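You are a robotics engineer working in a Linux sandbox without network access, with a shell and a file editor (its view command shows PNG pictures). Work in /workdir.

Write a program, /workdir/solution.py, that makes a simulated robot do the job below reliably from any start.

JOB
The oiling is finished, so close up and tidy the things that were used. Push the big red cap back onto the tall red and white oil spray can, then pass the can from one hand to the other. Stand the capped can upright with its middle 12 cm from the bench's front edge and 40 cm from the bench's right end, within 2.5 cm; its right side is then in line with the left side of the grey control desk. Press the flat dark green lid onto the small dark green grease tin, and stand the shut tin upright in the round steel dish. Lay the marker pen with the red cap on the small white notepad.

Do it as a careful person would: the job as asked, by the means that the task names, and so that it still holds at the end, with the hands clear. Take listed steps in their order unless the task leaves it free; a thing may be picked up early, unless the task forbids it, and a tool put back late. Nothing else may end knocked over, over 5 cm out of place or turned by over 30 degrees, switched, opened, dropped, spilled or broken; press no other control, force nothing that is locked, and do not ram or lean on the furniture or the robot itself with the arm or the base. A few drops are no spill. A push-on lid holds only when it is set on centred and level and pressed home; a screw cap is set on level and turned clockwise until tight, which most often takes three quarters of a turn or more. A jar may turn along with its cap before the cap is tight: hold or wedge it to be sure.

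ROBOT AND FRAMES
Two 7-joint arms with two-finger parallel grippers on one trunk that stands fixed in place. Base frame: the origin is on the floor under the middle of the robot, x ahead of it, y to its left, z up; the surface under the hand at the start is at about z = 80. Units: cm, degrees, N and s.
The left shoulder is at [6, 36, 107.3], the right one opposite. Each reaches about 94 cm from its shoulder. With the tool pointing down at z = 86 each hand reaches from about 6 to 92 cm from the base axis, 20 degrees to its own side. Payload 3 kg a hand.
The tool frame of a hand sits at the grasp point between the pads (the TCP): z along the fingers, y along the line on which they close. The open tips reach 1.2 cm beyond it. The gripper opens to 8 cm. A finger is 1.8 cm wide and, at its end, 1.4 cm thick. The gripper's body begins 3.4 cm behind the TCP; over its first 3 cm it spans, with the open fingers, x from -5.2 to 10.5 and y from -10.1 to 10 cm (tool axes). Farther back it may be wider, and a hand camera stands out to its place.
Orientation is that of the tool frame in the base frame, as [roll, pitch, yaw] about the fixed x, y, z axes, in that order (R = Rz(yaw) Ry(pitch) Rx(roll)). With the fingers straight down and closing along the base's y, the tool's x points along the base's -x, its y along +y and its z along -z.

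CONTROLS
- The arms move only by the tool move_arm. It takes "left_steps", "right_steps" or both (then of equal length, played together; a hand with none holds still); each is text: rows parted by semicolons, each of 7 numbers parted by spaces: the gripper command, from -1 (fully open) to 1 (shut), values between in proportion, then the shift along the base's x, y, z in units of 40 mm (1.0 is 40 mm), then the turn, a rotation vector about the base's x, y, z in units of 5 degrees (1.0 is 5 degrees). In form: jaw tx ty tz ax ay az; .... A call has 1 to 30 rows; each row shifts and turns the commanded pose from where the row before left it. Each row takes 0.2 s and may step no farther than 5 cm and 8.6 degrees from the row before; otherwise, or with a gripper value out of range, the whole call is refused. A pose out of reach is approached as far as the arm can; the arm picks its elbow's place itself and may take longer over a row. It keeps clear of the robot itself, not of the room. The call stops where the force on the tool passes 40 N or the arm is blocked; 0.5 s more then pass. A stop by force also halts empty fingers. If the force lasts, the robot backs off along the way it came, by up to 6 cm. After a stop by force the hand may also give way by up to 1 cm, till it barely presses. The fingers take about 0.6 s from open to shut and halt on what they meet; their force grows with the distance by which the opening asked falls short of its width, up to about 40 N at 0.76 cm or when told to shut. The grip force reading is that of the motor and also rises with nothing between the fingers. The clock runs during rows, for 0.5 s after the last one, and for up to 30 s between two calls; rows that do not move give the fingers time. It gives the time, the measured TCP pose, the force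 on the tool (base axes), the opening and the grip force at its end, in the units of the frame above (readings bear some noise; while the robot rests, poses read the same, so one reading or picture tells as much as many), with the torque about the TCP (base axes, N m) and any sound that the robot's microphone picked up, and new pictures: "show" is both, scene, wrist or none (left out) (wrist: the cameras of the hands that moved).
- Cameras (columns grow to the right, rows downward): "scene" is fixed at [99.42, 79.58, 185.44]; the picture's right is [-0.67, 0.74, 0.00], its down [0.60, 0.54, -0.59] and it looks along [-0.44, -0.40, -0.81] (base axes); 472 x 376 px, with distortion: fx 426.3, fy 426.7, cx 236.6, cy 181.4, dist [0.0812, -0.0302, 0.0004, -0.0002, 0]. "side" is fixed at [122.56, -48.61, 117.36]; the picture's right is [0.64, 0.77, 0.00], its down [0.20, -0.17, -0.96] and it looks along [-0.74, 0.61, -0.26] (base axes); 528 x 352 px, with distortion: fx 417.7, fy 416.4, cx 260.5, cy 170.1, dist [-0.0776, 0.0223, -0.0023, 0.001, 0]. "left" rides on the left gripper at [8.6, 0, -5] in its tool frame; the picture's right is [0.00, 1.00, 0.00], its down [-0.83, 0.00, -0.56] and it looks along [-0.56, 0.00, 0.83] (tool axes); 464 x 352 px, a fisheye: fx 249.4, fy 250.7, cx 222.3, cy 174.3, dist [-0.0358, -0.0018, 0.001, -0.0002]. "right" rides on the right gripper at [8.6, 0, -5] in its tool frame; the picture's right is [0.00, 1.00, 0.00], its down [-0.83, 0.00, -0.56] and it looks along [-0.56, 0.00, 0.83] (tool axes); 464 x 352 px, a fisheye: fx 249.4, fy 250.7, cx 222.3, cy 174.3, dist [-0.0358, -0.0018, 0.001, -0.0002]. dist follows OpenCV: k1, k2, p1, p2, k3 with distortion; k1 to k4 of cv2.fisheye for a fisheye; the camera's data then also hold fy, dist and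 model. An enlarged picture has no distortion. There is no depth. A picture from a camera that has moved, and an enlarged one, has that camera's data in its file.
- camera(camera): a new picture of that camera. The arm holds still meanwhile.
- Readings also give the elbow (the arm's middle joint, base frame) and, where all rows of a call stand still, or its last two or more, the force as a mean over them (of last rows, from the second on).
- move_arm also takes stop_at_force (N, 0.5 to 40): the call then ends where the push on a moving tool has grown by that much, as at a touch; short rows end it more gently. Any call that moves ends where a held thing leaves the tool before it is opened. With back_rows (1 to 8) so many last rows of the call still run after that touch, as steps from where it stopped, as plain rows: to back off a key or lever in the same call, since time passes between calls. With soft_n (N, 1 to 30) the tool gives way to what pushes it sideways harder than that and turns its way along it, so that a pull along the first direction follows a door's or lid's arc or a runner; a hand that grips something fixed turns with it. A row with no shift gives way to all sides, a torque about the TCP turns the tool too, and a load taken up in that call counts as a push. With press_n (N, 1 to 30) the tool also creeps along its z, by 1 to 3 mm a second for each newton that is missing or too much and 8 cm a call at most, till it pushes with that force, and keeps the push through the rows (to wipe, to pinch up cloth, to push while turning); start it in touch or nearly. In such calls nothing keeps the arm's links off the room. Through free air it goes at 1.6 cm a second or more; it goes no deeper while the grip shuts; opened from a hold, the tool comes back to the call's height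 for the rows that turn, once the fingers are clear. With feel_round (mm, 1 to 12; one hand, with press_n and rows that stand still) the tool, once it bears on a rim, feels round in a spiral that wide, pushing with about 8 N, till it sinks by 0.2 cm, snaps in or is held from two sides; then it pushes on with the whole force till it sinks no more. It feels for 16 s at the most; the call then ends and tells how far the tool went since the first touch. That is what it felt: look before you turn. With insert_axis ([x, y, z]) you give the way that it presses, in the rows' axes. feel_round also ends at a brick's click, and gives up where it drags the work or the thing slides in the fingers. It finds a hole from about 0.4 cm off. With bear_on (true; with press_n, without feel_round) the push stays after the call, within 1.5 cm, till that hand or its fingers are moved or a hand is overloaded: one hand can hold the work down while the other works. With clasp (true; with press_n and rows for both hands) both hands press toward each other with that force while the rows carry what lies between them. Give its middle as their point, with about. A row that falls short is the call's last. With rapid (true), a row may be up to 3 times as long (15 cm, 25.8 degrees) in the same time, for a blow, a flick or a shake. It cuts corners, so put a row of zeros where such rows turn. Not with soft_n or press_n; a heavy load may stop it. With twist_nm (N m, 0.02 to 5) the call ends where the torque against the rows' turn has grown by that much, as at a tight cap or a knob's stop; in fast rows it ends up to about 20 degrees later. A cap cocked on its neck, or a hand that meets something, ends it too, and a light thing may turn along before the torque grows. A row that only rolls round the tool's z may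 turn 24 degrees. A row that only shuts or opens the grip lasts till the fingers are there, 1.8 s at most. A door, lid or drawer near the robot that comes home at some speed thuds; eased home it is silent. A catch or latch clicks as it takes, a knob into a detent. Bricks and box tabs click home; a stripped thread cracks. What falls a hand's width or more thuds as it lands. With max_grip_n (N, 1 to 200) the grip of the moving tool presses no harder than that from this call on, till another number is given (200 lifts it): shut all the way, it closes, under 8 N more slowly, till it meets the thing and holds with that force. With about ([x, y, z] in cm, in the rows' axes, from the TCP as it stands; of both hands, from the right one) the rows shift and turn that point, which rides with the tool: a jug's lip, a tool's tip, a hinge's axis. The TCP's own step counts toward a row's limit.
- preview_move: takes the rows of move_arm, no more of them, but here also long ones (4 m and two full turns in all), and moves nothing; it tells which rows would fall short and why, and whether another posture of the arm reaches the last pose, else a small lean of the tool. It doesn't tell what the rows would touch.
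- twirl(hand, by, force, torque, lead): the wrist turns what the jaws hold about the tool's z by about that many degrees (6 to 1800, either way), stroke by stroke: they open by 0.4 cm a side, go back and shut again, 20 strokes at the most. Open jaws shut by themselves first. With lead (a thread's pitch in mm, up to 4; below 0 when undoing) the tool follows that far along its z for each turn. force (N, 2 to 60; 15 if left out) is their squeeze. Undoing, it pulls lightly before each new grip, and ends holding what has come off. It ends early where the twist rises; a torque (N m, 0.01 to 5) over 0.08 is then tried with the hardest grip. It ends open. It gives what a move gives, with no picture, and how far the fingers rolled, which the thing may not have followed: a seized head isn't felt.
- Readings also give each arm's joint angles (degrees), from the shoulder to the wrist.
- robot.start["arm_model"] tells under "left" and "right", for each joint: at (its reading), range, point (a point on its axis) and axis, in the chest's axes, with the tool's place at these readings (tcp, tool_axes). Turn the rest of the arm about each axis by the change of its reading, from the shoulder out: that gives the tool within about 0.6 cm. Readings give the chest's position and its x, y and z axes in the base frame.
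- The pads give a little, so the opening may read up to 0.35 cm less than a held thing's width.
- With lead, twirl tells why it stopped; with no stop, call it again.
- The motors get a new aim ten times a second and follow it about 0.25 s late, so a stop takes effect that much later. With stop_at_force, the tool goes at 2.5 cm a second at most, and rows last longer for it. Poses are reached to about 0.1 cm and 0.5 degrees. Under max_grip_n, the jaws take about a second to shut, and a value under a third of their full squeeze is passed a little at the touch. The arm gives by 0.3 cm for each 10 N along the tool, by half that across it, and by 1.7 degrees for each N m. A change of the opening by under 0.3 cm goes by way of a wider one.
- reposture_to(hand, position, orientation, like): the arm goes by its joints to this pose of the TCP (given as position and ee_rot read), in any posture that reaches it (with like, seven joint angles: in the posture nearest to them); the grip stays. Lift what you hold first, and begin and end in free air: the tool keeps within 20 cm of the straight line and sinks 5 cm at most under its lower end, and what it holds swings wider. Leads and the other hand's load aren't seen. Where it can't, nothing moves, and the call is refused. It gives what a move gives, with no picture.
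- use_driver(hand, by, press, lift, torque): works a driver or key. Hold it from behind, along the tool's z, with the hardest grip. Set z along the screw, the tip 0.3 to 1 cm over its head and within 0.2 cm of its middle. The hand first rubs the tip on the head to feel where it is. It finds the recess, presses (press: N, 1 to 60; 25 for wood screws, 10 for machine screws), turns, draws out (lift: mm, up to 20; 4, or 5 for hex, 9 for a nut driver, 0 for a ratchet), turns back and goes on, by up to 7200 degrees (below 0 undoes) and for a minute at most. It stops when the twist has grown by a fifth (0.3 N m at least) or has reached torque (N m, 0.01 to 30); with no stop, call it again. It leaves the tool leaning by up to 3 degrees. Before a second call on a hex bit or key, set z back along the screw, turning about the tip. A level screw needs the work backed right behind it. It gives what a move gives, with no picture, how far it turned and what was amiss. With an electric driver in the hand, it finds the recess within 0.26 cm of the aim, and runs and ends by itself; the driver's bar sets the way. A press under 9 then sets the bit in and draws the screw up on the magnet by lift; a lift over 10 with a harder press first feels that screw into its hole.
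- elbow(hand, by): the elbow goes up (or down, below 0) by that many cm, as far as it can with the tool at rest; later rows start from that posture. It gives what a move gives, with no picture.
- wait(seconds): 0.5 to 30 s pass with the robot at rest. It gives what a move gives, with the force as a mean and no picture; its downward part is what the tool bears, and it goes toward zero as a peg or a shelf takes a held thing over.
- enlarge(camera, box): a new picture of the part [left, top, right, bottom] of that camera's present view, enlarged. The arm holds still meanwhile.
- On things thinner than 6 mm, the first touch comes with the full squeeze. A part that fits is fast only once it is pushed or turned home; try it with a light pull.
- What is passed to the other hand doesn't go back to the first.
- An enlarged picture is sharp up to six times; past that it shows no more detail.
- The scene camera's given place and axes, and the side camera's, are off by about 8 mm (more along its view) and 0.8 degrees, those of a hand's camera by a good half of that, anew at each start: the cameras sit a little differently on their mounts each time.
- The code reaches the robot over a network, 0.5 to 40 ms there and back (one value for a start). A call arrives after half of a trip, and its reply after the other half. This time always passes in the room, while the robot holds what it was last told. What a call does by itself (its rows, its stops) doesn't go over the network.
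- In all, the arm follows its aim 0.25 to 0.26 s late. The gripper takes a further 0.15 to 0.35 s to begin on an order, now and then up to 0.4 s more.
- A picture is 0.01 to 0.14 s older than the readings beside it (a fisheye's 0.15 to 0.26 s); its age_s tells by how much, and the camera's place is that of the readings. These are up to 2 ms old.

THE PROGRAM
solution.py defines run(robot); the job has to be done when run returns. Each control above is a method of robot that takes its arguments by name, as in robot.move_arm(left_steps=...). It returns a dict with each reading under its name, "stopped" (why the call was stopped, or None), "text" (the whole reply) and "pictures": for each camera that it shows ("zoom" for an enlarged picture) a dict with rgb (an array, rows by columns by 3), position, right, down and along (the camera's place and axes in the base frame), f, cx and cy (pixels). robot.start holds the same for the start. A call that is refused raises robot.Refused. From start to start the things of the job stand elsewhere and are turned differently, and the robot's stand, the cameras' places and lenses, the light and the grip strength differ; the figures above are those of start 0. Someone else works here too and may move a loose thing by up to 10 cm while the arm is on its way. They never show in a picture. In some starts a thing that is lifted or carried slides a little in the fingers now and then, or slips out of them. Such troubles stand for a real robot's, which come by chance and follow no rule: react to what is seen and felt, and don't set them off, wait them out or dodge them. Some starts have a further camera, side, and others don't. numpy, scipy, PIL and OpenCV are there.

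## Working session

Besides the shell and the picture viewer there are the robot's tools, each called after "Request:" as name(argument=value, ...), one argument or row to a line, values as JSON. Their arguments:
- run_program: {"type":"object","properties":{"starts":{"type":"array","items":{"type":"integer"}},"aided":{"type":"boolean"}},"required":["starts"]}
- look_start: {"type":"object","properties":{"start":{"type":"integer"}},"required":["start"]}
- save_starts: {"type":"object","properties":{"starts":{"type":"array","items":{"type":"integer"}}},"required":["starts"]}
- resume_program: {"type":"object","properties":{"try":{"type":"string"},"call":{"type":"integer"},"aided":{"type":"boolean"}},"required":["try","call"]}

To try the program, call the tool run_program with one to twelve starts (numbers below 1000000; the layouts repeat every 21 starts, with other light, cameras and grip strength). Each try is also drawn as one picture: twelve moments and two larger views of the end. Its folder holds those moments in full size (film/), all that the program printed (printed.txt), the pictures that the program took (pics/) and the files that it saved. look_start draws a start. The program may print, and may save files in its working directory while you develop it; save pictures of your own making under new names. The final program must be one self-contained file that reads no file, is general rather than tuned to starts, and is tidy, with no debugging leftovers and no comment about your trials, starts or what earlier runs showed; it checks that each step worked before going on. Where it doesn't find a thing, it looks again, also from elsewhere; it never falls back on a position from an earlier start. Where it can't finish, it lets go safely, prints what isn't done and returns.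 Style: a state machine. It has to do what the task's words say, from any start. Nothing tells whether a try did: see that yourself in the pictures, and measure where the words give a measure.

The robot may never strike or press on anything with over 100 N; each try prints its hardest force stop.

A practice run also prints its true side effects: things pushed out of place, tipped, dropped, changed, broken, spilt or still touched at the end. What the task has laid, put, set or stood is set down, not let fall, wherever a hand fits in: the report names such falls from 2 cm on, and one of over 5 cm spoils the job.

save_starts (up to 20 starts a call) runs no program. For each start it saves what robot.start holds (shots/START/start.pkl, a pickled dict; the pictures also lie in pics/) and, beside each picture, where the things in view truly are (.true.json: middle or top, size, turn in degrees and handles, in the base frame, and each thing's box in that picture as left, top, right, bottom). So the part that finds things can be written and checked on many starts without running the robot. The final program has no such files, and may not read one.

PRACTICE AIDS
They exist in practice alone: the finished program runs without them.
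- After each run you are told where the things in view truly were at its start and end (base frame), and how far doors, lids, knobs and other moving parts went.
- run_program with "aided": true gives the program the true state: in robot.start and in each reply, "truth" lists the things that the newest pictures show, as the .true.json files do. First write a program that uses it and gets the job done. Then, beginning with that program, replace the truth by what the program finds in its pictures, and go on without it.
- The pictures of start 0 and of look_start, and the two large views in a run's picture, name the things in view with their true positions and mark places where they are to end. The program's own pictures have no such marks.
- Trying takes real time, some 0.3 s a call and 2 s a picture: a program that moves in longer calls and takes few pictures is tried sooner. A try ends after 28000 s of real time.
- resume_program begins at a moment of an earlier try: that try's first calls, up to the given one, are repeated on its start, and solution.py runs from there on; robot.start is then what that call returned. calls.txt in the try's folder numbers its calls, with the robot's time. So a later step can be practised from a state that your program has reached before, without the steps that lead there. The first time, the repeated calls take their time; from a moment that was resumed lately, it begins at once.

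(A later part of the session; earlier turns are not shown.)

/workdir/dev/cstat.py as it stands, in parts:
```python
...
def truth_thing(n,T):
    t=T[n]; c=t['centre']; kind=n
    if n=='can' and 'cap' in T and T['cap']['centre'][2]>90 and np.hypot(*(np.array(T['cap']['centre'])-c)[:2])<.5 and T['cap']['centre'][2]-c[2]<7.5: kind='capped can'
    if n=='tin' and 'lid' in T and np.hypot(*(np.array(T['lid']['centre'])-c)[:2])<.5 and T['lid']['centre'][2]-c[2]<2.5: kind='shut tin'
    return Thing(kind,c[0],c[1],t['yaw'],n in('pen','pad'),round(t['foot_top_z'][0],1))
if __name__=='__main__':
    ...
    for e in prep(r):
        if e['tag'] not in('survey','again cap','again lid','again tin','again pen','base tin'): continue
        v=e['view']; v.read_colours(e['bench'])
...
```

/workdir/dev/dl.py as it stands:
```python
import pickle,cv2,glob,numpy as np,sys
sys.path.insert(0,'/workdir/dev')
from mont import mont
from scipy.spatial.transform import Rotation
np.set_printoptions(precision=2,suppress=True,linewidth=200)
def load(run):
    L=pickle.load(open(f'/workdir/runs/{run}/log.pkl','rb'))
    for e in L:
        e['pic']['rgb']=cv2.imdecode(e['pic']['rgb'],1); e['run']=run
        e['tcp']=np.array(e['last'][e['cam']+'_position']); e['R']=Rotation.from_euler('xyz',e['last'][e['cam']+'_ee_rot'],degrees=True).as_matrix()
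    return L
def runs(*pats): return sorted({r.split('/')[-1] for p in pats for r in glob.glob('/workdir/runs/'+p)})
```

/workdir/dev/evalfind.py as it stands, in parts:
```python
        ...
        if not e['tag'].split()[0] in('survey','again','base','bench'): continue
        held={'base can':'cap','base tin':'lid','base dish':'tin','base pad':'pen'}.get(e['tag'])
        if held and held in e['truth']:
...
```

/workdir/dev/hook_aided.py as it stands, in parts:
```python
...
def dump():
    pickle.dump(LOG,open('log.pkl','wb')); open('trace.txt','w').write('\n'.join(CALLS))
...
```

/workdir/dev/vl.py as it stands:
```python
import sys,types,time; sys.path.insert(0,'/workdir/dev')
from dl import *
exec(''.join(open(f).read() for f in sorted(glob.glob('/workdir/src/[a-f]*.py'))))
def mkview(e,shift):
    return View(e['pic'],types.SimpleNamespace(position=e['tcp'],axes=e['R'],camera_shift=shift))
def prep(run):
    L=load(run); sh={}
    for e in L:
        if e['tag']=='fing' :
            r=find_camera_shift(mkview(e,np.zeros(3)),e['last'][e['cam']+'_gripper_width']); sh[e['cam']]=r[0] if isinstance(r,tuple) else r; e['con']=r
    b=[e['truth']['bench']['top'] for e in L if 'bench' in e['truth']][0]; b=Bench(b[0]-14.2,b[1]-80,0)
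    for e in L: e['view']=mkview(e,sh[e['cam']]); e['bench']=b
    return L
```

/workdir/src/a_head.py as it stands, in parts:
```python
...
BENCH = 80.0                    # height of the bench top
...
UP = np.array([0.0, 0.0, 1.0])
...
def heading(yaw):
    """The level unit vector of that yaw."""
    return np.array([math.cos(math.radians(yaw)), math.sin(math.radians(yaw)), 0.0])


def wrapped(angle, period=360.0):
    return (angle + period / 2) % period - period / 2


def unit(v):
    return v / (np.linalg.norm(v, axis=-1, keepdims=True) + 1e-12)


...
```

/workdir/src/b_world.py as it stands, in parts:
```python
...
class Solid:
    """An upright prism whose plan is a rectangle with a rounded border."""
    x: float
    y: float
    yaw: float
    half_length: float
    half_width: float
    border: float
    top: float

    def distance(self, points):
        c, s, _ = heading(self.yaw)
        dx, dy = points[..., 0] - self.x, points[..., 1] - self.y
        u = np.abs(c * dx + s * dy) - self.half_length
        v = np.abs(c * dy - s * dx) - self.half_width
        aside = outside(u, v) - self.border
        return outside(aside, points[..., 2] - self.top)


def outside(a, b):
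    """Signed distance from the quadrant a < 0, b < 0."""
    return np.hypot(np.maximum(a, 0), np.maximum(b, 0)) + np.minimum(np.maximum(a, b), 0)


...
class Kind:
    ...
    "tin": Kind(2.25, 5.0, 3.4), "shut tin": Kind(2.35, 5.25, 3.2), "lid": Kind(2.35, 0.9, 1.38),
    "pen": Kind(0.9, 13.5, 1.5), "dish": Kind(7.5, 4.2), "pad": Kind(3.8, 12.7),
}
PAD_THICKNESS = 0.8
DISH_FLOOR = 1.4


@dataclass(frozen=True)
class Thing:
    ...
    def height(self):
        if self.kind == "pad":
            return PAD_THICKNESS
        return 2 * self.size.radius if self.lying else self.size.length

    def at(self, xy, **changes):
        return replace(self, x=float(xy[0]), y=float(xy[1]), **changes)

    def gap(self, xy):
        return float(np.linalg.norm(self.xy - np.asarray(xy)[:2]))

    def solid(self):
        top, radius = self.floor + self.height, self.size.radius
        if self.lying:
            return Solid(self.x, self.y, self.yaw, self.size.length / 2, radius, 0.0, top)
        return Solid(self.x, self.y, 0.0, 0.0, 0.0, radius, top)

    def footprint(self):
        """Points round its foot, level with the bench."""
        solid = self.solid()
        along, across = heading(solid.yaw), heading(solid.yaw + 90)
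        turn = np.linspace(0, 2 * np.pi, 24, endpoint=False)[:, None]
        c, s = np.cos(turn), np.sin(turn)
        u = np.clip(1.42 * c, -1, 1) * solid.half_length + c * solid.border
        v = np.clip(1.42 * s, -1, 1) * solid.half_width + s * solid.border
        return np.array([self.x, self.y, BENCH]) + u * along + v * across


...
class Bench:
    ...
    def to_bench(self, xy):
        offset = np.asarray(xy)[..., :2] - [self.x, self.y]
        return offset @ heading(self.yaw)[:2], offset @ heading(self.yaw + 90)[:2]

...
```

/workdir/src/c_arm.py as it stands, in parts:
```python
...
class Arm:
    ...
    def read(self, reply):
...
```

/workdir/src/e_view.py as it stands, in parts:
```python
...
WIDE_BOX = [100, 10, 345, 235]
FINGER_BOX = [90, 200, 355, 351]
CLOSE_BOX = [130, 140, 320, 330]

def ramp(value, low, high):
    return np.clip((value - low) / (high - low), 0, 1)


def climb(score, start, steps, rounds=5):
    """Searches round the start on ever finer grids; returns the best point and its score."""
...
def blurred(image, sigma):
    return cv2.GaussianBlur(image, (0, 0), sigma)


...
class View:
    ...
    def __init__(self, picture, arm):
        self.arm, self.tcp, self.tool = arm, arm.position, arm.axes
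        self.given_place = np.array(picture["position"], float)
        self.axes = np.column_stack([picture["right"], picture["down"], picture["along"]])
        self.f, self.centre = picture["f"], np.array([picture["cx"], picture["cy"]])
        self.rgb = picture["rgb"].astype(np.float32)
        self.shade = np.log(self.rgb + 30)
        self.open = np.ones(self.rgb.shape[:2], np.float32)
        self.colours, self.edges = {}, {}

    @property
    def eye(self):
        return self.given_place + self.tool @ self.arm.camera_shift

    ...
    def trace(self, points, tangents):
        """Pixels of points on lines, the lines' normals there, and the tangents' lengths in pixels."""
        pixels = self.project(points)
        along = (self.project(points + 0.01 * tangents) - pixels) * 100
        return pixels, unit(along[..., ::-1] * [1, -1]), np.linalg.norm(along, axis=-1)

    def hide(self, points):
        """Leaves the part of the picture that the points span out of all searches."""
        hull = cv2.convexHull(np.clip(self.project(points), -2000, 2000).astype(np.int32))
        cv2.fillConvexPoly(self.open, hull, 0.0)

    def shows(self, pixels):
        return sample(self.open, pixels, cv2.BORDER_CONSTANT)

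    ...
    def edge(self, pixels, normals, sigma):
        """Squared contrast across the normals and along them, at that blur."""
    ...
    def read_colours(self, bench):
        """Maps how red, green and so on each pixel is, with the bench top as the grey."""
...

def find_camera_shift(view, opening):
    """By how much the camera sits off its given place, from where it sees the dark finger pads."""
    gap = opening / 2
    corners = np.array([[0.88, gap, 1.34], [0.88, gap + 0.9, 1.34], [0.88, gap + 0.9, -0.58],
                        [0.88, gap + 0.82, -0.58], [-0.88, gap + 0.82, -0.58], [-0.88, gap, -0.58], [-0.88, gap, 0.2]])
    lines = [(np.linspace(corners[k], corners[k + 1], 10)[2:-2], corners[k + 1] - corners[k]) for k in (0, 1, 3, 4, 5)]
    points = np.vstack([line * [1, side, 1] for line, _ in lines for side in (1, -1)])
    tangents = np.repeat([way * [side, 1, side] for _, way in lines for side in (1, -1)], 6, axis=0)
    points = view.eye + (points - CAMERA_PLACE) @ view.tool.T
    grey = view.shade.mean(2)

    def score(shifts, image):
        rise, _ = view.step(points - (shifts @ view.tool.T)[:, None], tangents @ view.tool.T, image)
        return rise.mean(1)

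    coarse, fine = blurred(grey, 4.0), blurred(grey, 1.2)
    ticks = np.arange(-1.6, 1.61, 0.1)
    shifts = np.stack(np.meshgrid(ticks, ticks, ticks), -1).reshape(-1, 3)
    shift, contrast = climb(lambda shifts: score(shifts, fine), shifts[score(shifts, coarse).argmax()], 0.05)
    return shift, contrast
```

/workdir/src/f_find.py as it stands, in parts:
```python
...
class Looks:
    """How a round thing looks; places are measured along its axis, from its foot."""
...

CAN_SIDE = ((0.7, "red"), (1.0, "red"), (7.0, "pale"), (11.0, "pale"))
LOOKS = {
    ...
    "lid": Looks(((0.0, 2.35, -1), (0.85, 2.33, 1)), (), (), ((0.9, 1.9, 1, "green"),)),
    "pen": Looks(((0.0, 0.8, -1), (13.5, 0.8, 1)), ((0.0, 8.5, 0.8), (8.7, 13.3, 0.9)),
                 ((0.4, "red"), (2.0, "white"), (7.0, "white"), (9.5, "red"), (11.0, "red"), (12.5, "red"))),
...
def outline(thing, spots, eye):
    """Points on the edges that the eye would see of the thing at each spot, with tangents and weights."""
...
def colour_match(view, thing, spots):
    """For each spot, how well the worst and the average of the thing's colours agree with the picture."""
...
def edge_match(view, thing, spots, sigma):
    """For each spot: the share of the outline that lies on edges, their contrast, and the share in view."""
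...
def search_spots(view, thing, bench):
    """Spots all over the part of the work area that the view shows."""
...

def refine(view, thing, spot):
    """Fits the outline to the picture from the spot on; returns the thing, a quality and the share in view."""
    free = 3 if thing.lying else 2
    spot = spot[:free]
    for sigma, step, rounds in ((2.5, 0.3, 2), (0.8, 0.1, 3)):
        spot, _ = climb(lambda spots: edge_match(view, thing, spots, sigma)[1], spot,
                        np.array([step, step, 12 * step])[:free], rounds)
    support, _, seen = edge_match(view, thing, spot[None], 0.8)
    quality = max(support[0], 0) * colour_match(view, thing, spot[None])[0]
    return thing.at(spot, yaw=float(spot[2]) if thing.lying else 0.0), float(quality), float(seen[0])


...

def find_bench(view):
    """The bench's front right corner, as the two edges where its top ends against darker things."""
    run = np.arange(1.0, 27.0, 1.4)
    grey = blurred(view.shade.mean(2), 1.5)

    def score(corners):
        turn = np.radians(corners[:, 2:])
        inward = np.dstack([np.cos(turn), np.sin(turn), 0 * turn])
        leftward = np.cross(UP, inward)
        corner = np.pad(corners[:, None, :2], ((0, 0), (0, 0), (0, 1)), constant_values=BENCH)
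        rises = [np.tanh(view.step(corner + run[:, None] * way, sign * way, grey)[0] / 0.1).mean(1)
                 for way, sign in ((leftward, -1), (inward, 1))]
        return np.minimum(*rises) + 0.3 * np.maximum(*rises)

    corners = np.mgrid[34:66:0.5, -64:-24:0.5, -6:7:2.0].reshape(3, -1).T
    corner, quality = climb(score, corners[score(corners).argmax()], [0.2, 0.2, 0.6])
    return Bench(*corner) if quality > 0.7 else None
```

View /workdir/dev/a.png

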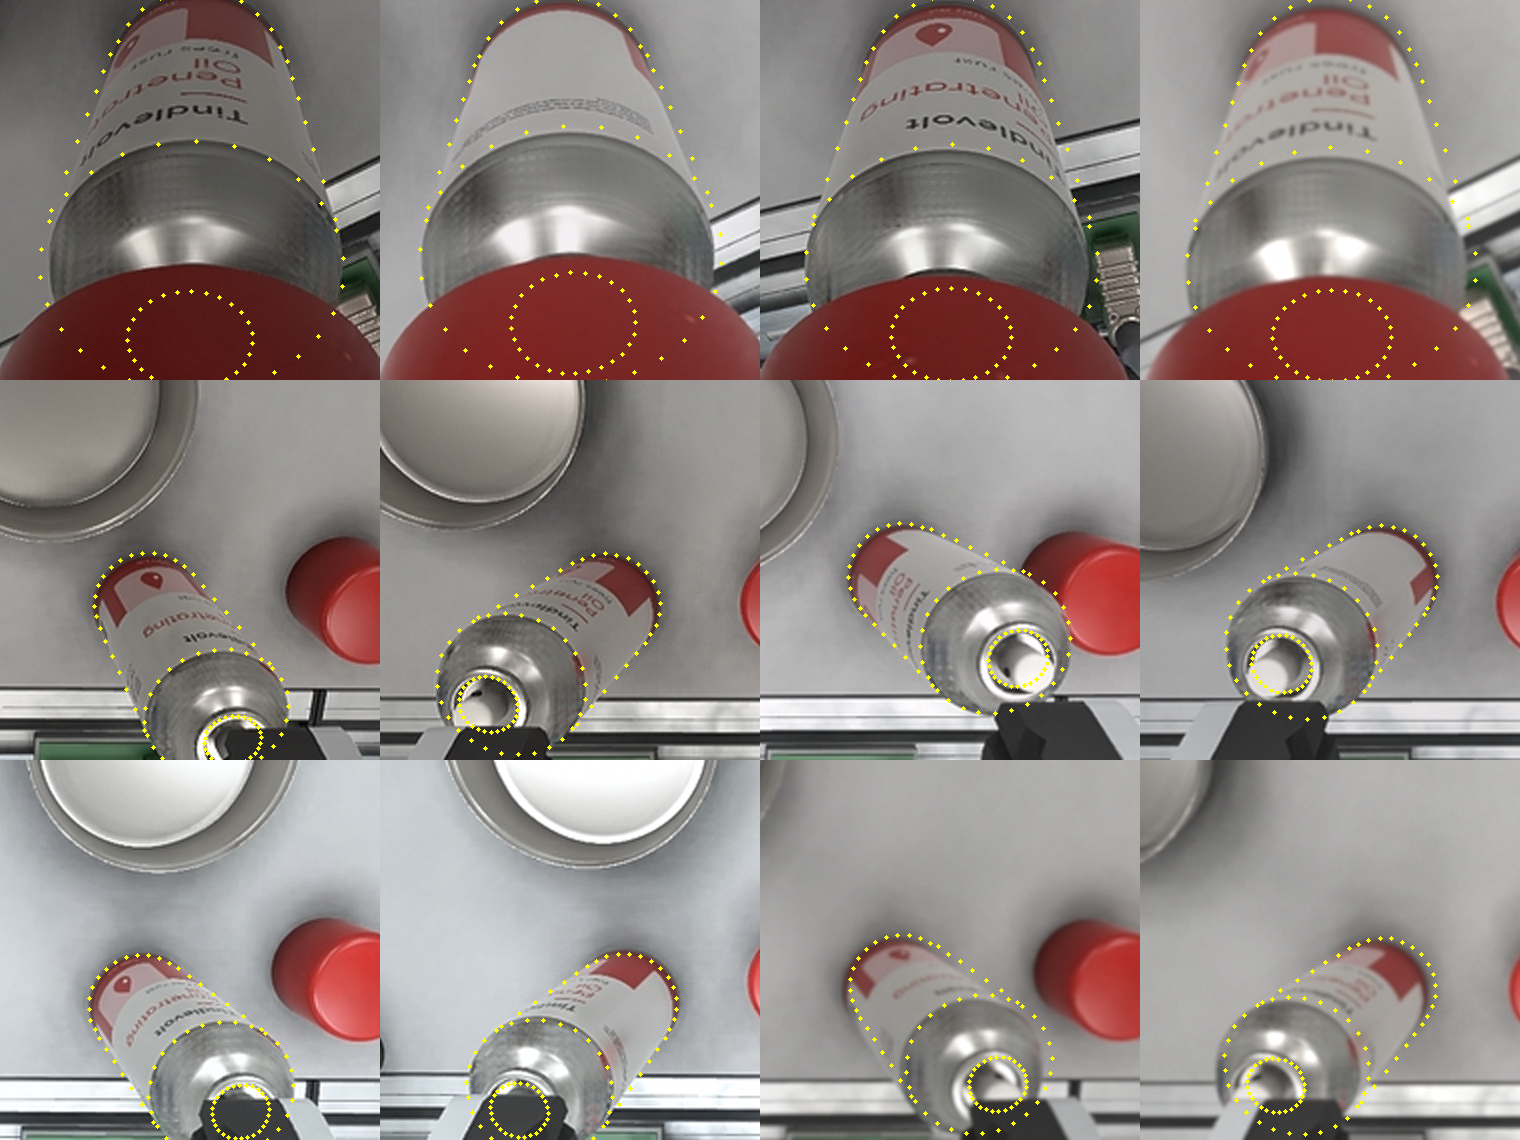

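```bash
cd /workdir && python3 - <<'E'
s=open('src/e_view.py').read()
s=s.replace('''        self.colours, self.edges = {}, {}
''','''        self.colours, self.edges = {}, {}
        self.width = arm.width
''')
s=s.replace('''    def shows(self, pixels):''','''    def hide_fingers(self):
        for side in (-1, 1):
            corners = [[x, side * (self.width / 2 + y), z] for x in (-1.0, 1.0)
                       for y, z in ((-0.1, 1.45), (1.6, 1.45), (-0.1, -3.4), (4.5, -3.4))]
            self.hide(self.tcp + corners @ self.tool.T)

    def shows(self, pixels):''')
open('src/e_view.py','w').write(s)
s=open('dev/vl.py').read()
s=s.replace("axes=e['R'],camera_shift=shift","axes=e['R'],camera_shift=shift,width=e['last'][e['cam']+'_gripper_width']")
open('dev/vl.py','w').write(s)
E
cat > dev/t3.py <<'E'
import sys; sys.path.insert(0,'/workdir/dev')
from cstat import *
G={}
for r in runs('009_*'):
    for e in prep(r):
        v=e['view']; v.hide_fingers()
        held={'base can':'cap','base tin':'lid','base dish':'tin','base pad':'pen'}.get(e['tag'])
        if held and held in e['truth']:
            th=truth_thing(held,e['truth']); th=replace(th,kind={'tin':'shut tin'}.get(held,held),floor=e['truth'][held]['foot_top_z'][0]); fp=th.footprint(); c=fp.mean(0); fp=c+(fp-c)+unit(fp-c)*.3
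            v.hide(np.vstack([fp+(th.floor-BENCH-.2)*UP,fp+(th.floor-BENCH+th.height)*UP]))
        if e['tag']in('fing','align'): continue
        for n in('can','cap','tin','lid'):
            if n in e['truth'] and n!=held:
                th=truth_thing(n,e['truth'])
                if th.floor>80.5: continue
                if edge_match(v,th,np.array([[th.x,th.y,0]]),.8)[2][0]>.55: G.setdefault(th.kind,[]).append((v,th))
def ev(kind,lk):
    LOOKS[kind]=lk; s=[]
    for v,th in G[kind][:40]:
        P,T,W=outline(th,np.array([[th.x,th.y,0]]),v.eye); u,n,l=v.trace(P,T); W=W*v.shows(u); a,b=v.edge(u,n,.8); s.append((np.maximum(a-b,0)**.3*W).sum()/max(W.sum(),1))
    return np.mean(s)
for kind in ('can','capped can','cap','tin','shut tin','lid'):
    lk=LOOKS[kind]; print(kind,len(G[kind]))
    for ring in lk.rings+(((14.8,1.5,1),(15.2,1.5,1)) if kind=='can' else ()):
        print('  ring',ring,climb(lambda X:np.array([ev(kind,Looks(((z,rr,ring[2]),))) for z,rr in X]),ring[:2],[.15,.1],3))
    for sd in lk.sides:
        print('  side',sd,[(round(rr,2),round(ev(kind,Looks((),((sd[0],sd[1],rr),))),3)) for rr in sd[2]+np.arange(-.25,.11,.05)])
    LOOKS[kind]=lk
E
python3 dev/t3.py | sed 's/np.float64//g'
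```

```text
can 15
  ring (0.1, 3.2, -1) (array([-0.2,  3. ]), 0.2207328891852026)
  ring (12.8, 3.25, 1) (array([12.88,  3.17]), 0.18255723257341785)
  ring (14.8, 1.2, 1) (array([14.43,  1.22]), 0.10234405514154692)
  ring (14.8, 1.5, 1) (array([14.31,  1.38]), 0.10158944082855904)
  ring (15.2, 1.5, 1) (array([14.67,  1.18]), 0.10149175089544701)
  side (0.3, 13.0, 3.28) [((3.03), (0.121)), ((3.08), (0.124)), ((3.13), (0.123)), ((3.18), (0.12)), ((3.23), (0.117)), ((3.28), (0.11)), ((3.33), (0.097)), ((3.38), (0.085))]
capped can 16
  ring (0.1, 3.2, -1) (array([0.62, 2.88]), 0.0779601753453299)
  ring (17.3, 3.17, 1) (array([17.41,  3.09]), 0.22539624572121245)
  side (0.3, 17.0, 3.3) [((3.05), (0.101)), ((3.1), (0.107)), ((3.15), (0.114)), ((3.2), (0.12)), ((3.25), (0.112)), ((3.3), (0.093)), ((3.35), (0.07)), ((3.4), (0.054))]
cap 28
  ring (0.1, 3.25, -1) (array([-0.24,  3.05]), 0.21263399848589826)
  ring (4.35, 3.17, 1) (array([4.54, 3.07]), 0.2507221903270536)
  side (0.2, 4.0, 3.3) [((3.05), (0.223)), ((3.1), (0.222)), ((3.15), (0.215)), ((3.2), (0.204)), ((3.25), (0.191)), ((3.3), (0.176)), ((3.35), (0.16)), ((3.4), (0.144))]
tin 51
  ring (0.0, 2.25, -1) (array([-0.26,  2.17]), 0.26998222162899266)
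  ring (5.0, 2.25, 1) (array([4.85, 2.12]), 0.31215705416749895)
  side (0.2, 5.0, 2.25) [((2.0), (0.192)), ((2.05), (0.206)), ((2.1), (0.214)), ((2.15), (0.219)), ((2.2), (0.218)), ((2.25), (0.21)), ((2.3), (0.197)), ((2.35), (0.179))]
shut tin 7
  ring (0.0, 2.25, -1) (array([0.  , 2.23]), 0.27546844958530814)
  ring (5.2, 2.33, 1) (array([5.31, 2.25]), 0.24915671970040917)
  side (0.2, 4.3, 2.25) [((2.0), (0.175)), ((2.05), (0.184)), ((2.1), (0.2)), ((2.15), (0.213)), ((2.2), (0.218)), ((2.25), (0.202)), ((2.3), (0.173)), ((2.35), (0.14))]
lid 59
  ring (0.0, 2.35, -1) (array([-0.34,  2.15]), 0.2779703567574533)
  ring (0.85, 2.33, 1) (array([0.7 , 2.43]), 0.2251462837211693)
```

```bash
cd /workdir && mkdir -p dev/old && cp -r src dev/old/src1 && python3 - <<'E'
import re
def sub(f,a,b,n=1):
    s=open(f).read(); assert a in s,(f,a); open(f,'w').write(s.replace(a,b))
# ---- world
f='src/b_world.py'
sub(f,'''    """An upright prism whose plan is a rectangle with a rounded border."""''','''    """An upright prism whose plan is a rectangle with a rounded border; with a wall, it is hollow."""''')
sub(f,'''    top: float

    def distance''','''    top: float
    wall: float = 0.0

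    def distance''')
sub(f,'''        return outside(aside, points''','''        if self.wall:
            aside = np.maximum(aside, -aside - self.wall)
        return outside(aside, points''')
sub(f,'"pen": Kind(0.9, 13.5, 1.5)','"pen": Kind(0.9, 13.5, 1.55)')
sub(f,'''DISH_FLOOR = 1.4
''','''DISH_FLOOR = 1.4
DISH_WALL = 2.0
''')
sub(f,'''0.0, 0.0, 0.0, radius, top)

    def footprint(self):
        """Points round its foot, level with the bench."""
        solid = self.solid()''','''0.0, 0.0, 0.0, radius, top, DISH_WALL * (self.kind == "dish"))

    def footprint(self, margin=0.0):
        """Points round its foot."""
        solid = self.solid()''')
sub(f,'''c * solid.border
''','''c * (solid.border + margin)
''')
sub(f,'''s * solid.border
        return np.array([self.x, self.y, BENCH]) + u * along + v * across
''','''s * (solid.border + margin)
        return np.array([self.x, self.y, self.floor]) + u * along + v * across

    def hull(self, margin):
        foot = self.footprint(margin)
        return np.vstack([foot - margin * UP, foot + (self.height + margin) * UP])
''')
# ---- view
f='src/e_view.py'
sub(f,'''FINGER_BOX''','''HOVER_BOX = [75, 35, 375, 335]
FINGER_BOX''')
sub(f,'CLOSE_BOX = [130, 140, 320, 330]','CLOSE_BOX = [120, 130, 330, 340]')
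sub(f,'''self.arm, self.tcp, self.tool = arm, arm.position, arm.axes''','''self.arm, self.tcp, self.tool, self.width = arm, arm.position, arm.axes, arm.width''')
sub(f,'''        self.width = arm.width
''','')
sub(f,'def find_camera_shift(view, opening):','def find_camera_shift(view):')
sub(f,'gap = opening / 2','gap = view.width / 2')
sub(f,'''    shift, contrast = climb(lambda shifts: score(shifts, fine), shifts[score(shifts, coarse).argmax()], 0.05)
    return shift, contrast''','''    return climb(lambda shifts: score(shifts, fine), shifts[score(shifts, coarse).argmax()], 0.05)''')
sub('dev/vl.py',",np.zeros(3)),e['last'][e['cam']+'_gripper_width']);",",np.zeros(3)));")
# ---- find
f='src/f_find.py'
s=open(f).read()
a=s.index('CAN_SIDE'); b=s.index('    "pen": Looks')
s=s[:a]+'''CAN_SIDE = ((0.5, "red"), (0.8, "red"), (7.0, "pale"), (11.0, "pale"))
LOOKS = {
    "can": Looks(((0.0, 3.1, -1), (12.88, 3.17, 1), (14.45, 1.22, 1)), ((0.3, 13.0, 3.17),), CAN_SIDE,
                 ((13.8, 2.5, 1, "pale"),)),
    "capped can": Looks(((0.0, 3.1, -1), (17.4, 3.1, 1)), ((0.3, 17.0, 3.2),),
                        CAN_SIDE + ((14.0, "red"), (16.5, "red")), ((17.6, 2.6, 1, "red"),)),
    "cap": Looks(((0.0, 3.18, -1), (4.45, 3.1, 1)), ((0.2, 4.0, 3.16),), ((0.8, "red"), (3.5, "red")),
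                 ((4.55, 1.0, 1, "red"), (4.55, 2.7, 1, "red"))),
    "tin": Looks(((0.0, 2.24, -1), (5.0, 2.19, 1)), ((0.2, 5.0, 2.19),), ((0.8, "dark"), (4.2, "dark")),
                 ((5.0, 0.6, 1, "cream"), (4.8, 1.3, 1, "cream"))),
    "shut tin": Looks(((0.0, 2.24, -1), (5.25, 2.29, 1)), ((0.2, 4.3, 2.19),), ((0.8, "dark"), (4.0, "dark")),
                      ((5.25, 1.9, 1, "green"),)),
    "lid": Looks(((0.0, 2.32, -1), (0.85, 2.31, 1)), (), (), ((0.9, 1.9, 1, "green"),)),
'''+s[b:]
a=s.index('def refine'); b=s.index('def find_bench')
s=s[:a]+'''def refine(view, thing):
    """Fits the outline to the picture, starting from where the thing is; returns it and a certainty."""
    free = 3 if thing.lying else 2
    spot = [thing.x, thing.y, thing.yaw][:free]
    for sigma, step, rounds in ((2.5, 0.3, 2), (0.8, 0.1, 3)):
        spot, _ = climb(lambda spots: edge_match(view, thing, spots, sigma)[1], spot,
                        np.array([step, step, 12 * step])[:free], rounds)
    support, _, seen = edge_match(view, thing, spot[None], 0.8)
    certainty = max(support[0], 0) * colour_match(view, thing, spot[None])[0] * ramp(seen[0], 0.1, 0.8)
    return thing.at(spot, yaw=float(spot[2]) if thing.lying else 0.0), float(certainty)


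def sightings(view, thing, bench):
    """The best few fits of such a thing in the view, each with its certainty."""
    spots = search_spots(view, thing, bench)
    if not len(spots):
        return []
    colour = colour_match(view, thing, spots)
    keep = np.argsort(-colour)[:1500 if thing.lying else 5000]
    keep = keep[colour[keep] > 0.3]
    if not len(keep):
        return []
    spots = spots[keep]
    support, _, seen = edge_match(view, thing, spots, 2.5)
    score, found = colour[keep] * (support + 0.3) * ramp(seen, 0.2, 0.6), []
    least = max(0.6 * score.max(), 0.15)
    while len(found) < 3 and score.max() > least:
        spot = spots[score.argmax()]
        found.append(refine(view, thing.at(spot, yaw=spot[2])))
        score[np.linalg.norm(spots[:, :2] - spot[:2], axis=1) < 2] = 0
    return found


def on_floor(view, thing, floor):
    """The thing fitted anew, along the same line of sight but resting at another height."""
    drop = view.eye[2] - thing.height / 2
    xy = view.eye[:2] + (thing.xy - view.eye[:2]) * (drop - floor) / (drop - thing.floor)
    return refine(view, thing.at(xy, floor=floor))[0]


def find_lid_offset(view, lid, tin):
    """The shift that brings the held lid right over the tin, or None if the picture does not tell.

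    The tin's brown inside shows as a crescent between its rim and the lid's lower edge.
    """
    brown = blurred(view.shade[..., 0] - view.shade[..., 1], 1.5)
    toward = math.degrees(math.atan2(view.eye[1] - lid.y, view.eye[0] - lid.x))
    outward = np.array([heading(toward + turn) for turn in range(-60, 61, 3)])

    def fit(thing, height, radius, sign):
        def score(spots):
            centres = np.column_stack([spots, np.full(len(spots), height)])
            return sign * view.step(centres[:, None] + radius * outward, np.cross(UP, outward), brown)[0].mean(1)

        spots = thing.xy + np.mgrid[-0.6:0.61:0.04, -0.6:0.61:0.04].reshape(2, -1).T
        return climb(score, spots[score(spots).argmax()], 0.02, 3)

    edge, edge_contrast = fit(lid, lid.floor, 2.33, -1)
    rim, rim_contrast = fit(tin, tin.floor + tin.height, 2.2, 1)
    return rim - edge if edge_contrast > 0.018 and rim_contrast > 0.025 else None


'''+s[b:]
open(f,'w').write(s)
E
cat > dev/evalfind.py <<'E'
import sys; sys.path.insert(0,'/workdir/dev')
from cstat import *
R=[]; T0={}
for r in runs(*sys.argv[1:]):
    L=prep(r); T={}
    for e in L[:8]:
        for n,t in e['truth'].items(): T.setdefault(n,t)
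    for e in L:
        T.update(e['truth']); v=e['view']; b=e['bench']
        if not e['tag'].split()[0] in('survey','again','base','bench'): continue
        held={'base can':'cap','base tin':'lid','base dish':'tin','base pad':'pen'}.get(e['tag'])
        v.hide_fingers()
        if held and held in e['truth']:
            th=truth_thing(held,T); th=replace(th,kind={'tin':'shut tin'}.get(held,held),floor=T[held]['foot_top_z'][0]); v.hide(th.hull(.25))
        v.read_colours(b)
        for n in ('dish','pad','cap','can','tin','pen','lid'):
            if n==held or n not in T: continue
            th=truth_thing(n,T)
            if n=='tin' and e['n']>60 and e['tag'] in('again tin','base dish','again pen','base pad','survey'): th=replace(th,kind='shut tin')
            if n=='can' and e['n']>56: th=replace(th,kind='capped can')
            if th.floor>82 or (n=='cap' and e['n']>45) or (n=='lid' and e['tag'] in('again tin','base dish','again pen','base pad')): continue
            t0=time.time(); F=sightings(v,th,b); T0.setdefault(th.kind,[]).append(time.time()-t0)
            seen=edge_match(v,th,np.array([[th.x,th.y,th.yaw]]),.8)[2][0]
            good=[f for f in F if f[0].gap(th.xy)<1.2]; bad=[f for f in F if f[0].gap(th.xy)>=1.2]
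            g=max(good,key=lambda f:f[1]) if good else None; w=max(bad,key=lambda f:f[1]) if bad else None
            err=None
            if g:
                d=np.r_[g[0].xy-th.xy,0]; fw=unit(np.r_[v.tool[:2,0],0]); err=[d@fw,d@v.tool[:,1],wrapped(g[0].yaw-th.yaw,180) if th.lying else 0]
            R.append(dict(run=r,n=e['n'],tag=e['tag'],kind=th.kind,seen=seen,q=g[1] if g else 0,err=err,fq=w[1] if w else 0,fat=w and np.array(b.to_bench(w[0].xy)),fd=w and w[0].gap(th.xy),target=e['tag'].endswith(n)))
            if n not in('dish','pad'): v.hide(th.hull(.1))
pickle.dump(R,open('/workdir/dev/R.pkl','wb'))
for k in T0:
    for nm,sel in (('survey',lambda r:r['tag'] in('survey','bench') and r['seen']>.8),('target',lambda r:r['target'])):
        A=[r for r in R if r['kind']==k and sel(r)]
        if not A: continue
        E=np.array([r['err'] for r in A if r['err']])
        print('%-10s %s n%d'%(k,nm,len(A)),'q',np.percentile([r['q'] for r in A],[0,10,50]),'seen %.2f'%min(r['seen'] for r in A),'err',E.mean(0),'sd',E.std(0),'max',abs(E).max(0))
    A=sorted([r for r in R if r['kind']==k],key=lambda r:-r['fq'])[:3]
    print('      false',[(r['run'][4:],r['n'],round(r['fq'],2),round(float(r['q']),2),r['fat'].round().tolist(),round(r['fd'],1)) for r in A if r['fq']],'%.2fs'%np.mean(T0[k]))
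E
time python3 dev/evalfind.py '009_*'
```

```text
dish       survey n25 q [0.84 0.87 0.9 ] seen 0.88 err [-0.04 -0.18  0.  ] sd [0.18 0.29 0.  ] max [0.46 0.67 0.  ]
dish       target n7 q [0.7  0.7  0.77] seen 0.78 err [ 0.06 -0.03  0.  ] sd [0.21 0.04 0.  ] max [0.4  0.08 0.  ]
      false [('start10', 9, 0.76, 0.92, [11.0, 56.0], 1.4), ('start2', 9, 0.73, 0.9, [11.0, 53.0], 1.7), ('start1', 9, 0.72, 0.92, [9.0, 60.0], 1.3)] 0.11s
pad        survey n33 q [0.68 0.78 0.98] seen 0.90 err [-0.1  -0.08 -0.05] sd [0.17 0.18 0.47] max [0.33 0.45 1.4 ]
pad        target n4 q [0.75 0.76 0.84] seen 0.64 err [-0.04 -0.05  0.2 ] sd [0.02 0.06 0.71] max [0.07 0.14 1.4 ]
      false [('start10', 99, 0.5, 0.89, [11.0, 25.0], 2.6), ('start7', 5, 0.5, 0.97, [5.0, 24.0], 2.2), ('start4', 92, 0.39, 0.44, [18.0, 29.0], 3.6)] 0.17s
cap        survey n12 q [0.93 0.94 0.95] seen 0.84 err [-0.05 -0.06  0.  ] sd [0.13 0.16 0.  ] max [0.22 0.45 0.  ]
cap        target n8 q [0.91 0.91 0.92] seen 1.00 err [-0.08  0.05  0.  ] sd [0.07 0.1  0.  ] max [0.18 0.2  0.  ]
      false [('start4', 12, 0.42, 0.94, [22.0, 82.0], 2.4), ('start3', 12, 0.42, 0.95, [22.0, 83.0], 2.9), ('start2', 12, 0.41, 0.93, [22.0, 82.0], 2.8)] 0.03s
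can        target n8 q [0.24 0.27 0.31] seen 0.53 err [ 0.   -0.04  0.  ] sd [0.08 0.07 0.  ] max [0.16 0.15 0.  ]
      false [('start2', 12, 0.22, 0.43, [13.0, 56.0], 15.2), ('start7', 12, 0.21, 0.12, [13.0, 58.0], 15.9), ('start8', 5, 0.2, 0.0, [18.0, 30.0], 35.2)] 0.07s
tin        survey n20 q [0.74 0.76 0.83] seen 0.97 err [-0.09 -0.06  0.  ] sd [0.16 0.17 0.  ] max [0.39 0.49 0.  ]
tin        target n8 q [0.84 0.85 0.91] seen 0.94 err [-0.03 -0.01  0.  ] sd [0.12 0.08 0.  ] max [0.17 0.14 0.  ]
      false [('start8', 2, 0.12, 0.0, [23.0, 37.0], 10.6), ('start3', 5, 0.1, 0.0, [31.0, 18.0], 32.9), ('start1', 5, 0.1, 0.0, [32.0, 18.0], 30.2)] 0.03s
pen        survey n30 q [0.64 0.74 0.8 ] seen 0.82 err [-0.12 -0.13 -0.31] sd [0.24 0.22 0.43] max [0.47 0.6  0.9 ]
pen        target n8 q [0.   0.   0.77] seen 0.91 err [-0.29 -0.12 -0.2 ] sd [0.4  0.1  0.39] max [0.9  0.25 0.8 ]
      false [('start1', 93, 0.87, 0.0, [24.0, 24.0], 3.1), ('start6', 92, 0.87, 0.0, [24.0, 24.0], 1.3), ('start5', 91, 0.69, 0.77, [20.0, 28.0], 4.0)] 0.38s
lid        survey n32 q [0.91 0.93 0.95] seen 0.89 err [-0.14 -0.08  0.  ] sd [0.2  0.18 0.  ] max [0.53 0.52 0.  ]
lid        target n18 q [0.74 0.86 0.94] seen 1.00 err [-0.07 -0.01  0.  ] sd [0.1  0.11 0.  ] max [0.24 0.23 0.  ]
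      false [('start6', 2, 0.48, 0.0, [32.0, 19.0], 21.3), ('start8', 2, 0.45, 0.41, [32.0, 18.0], 21.5), ('start10', 2, 0.34, 0.0, [32.0, 19.0], 20.9)] 0.02s
capped can survey n4 q [0.68 0.68 0.68] seen 1.00 err [-0.02 -0.07  0.  ] sd [0.05 0.07 0.  ] max [0.08 0.14 0.  ]
      false [('start4', 85, 0.17, 0.0, [-1.0, 60.0], 23.8)] 0.04s
shut tin   survey n7 q [0.69 0.71 0.85] seen 1.00 err [-0.11 -0.14  0.  ] sd [0.16 0.18 0.  ] max [0.33 0.35 0.  ]
shut tin   target n7 q [0.81 0.82 0.87] seen 0.82 err [-0.04 -0.03  0.  ] sd [0.11 0.07 0.  ] max [0.25 0.14 0.  ]
      false [('start1', 95, 0.19, 0.0, [30.0, 18.0], 47.8), ('start2', 93, 0.09, 0.0, [30.0, 22.0], 37.7), ('start6', 92, 0.08, 0.0, [30.0, 22.0], 48.8)] 0.03s
real	2m1.097s
user	1m45.464s
sys	0m18.499s
```

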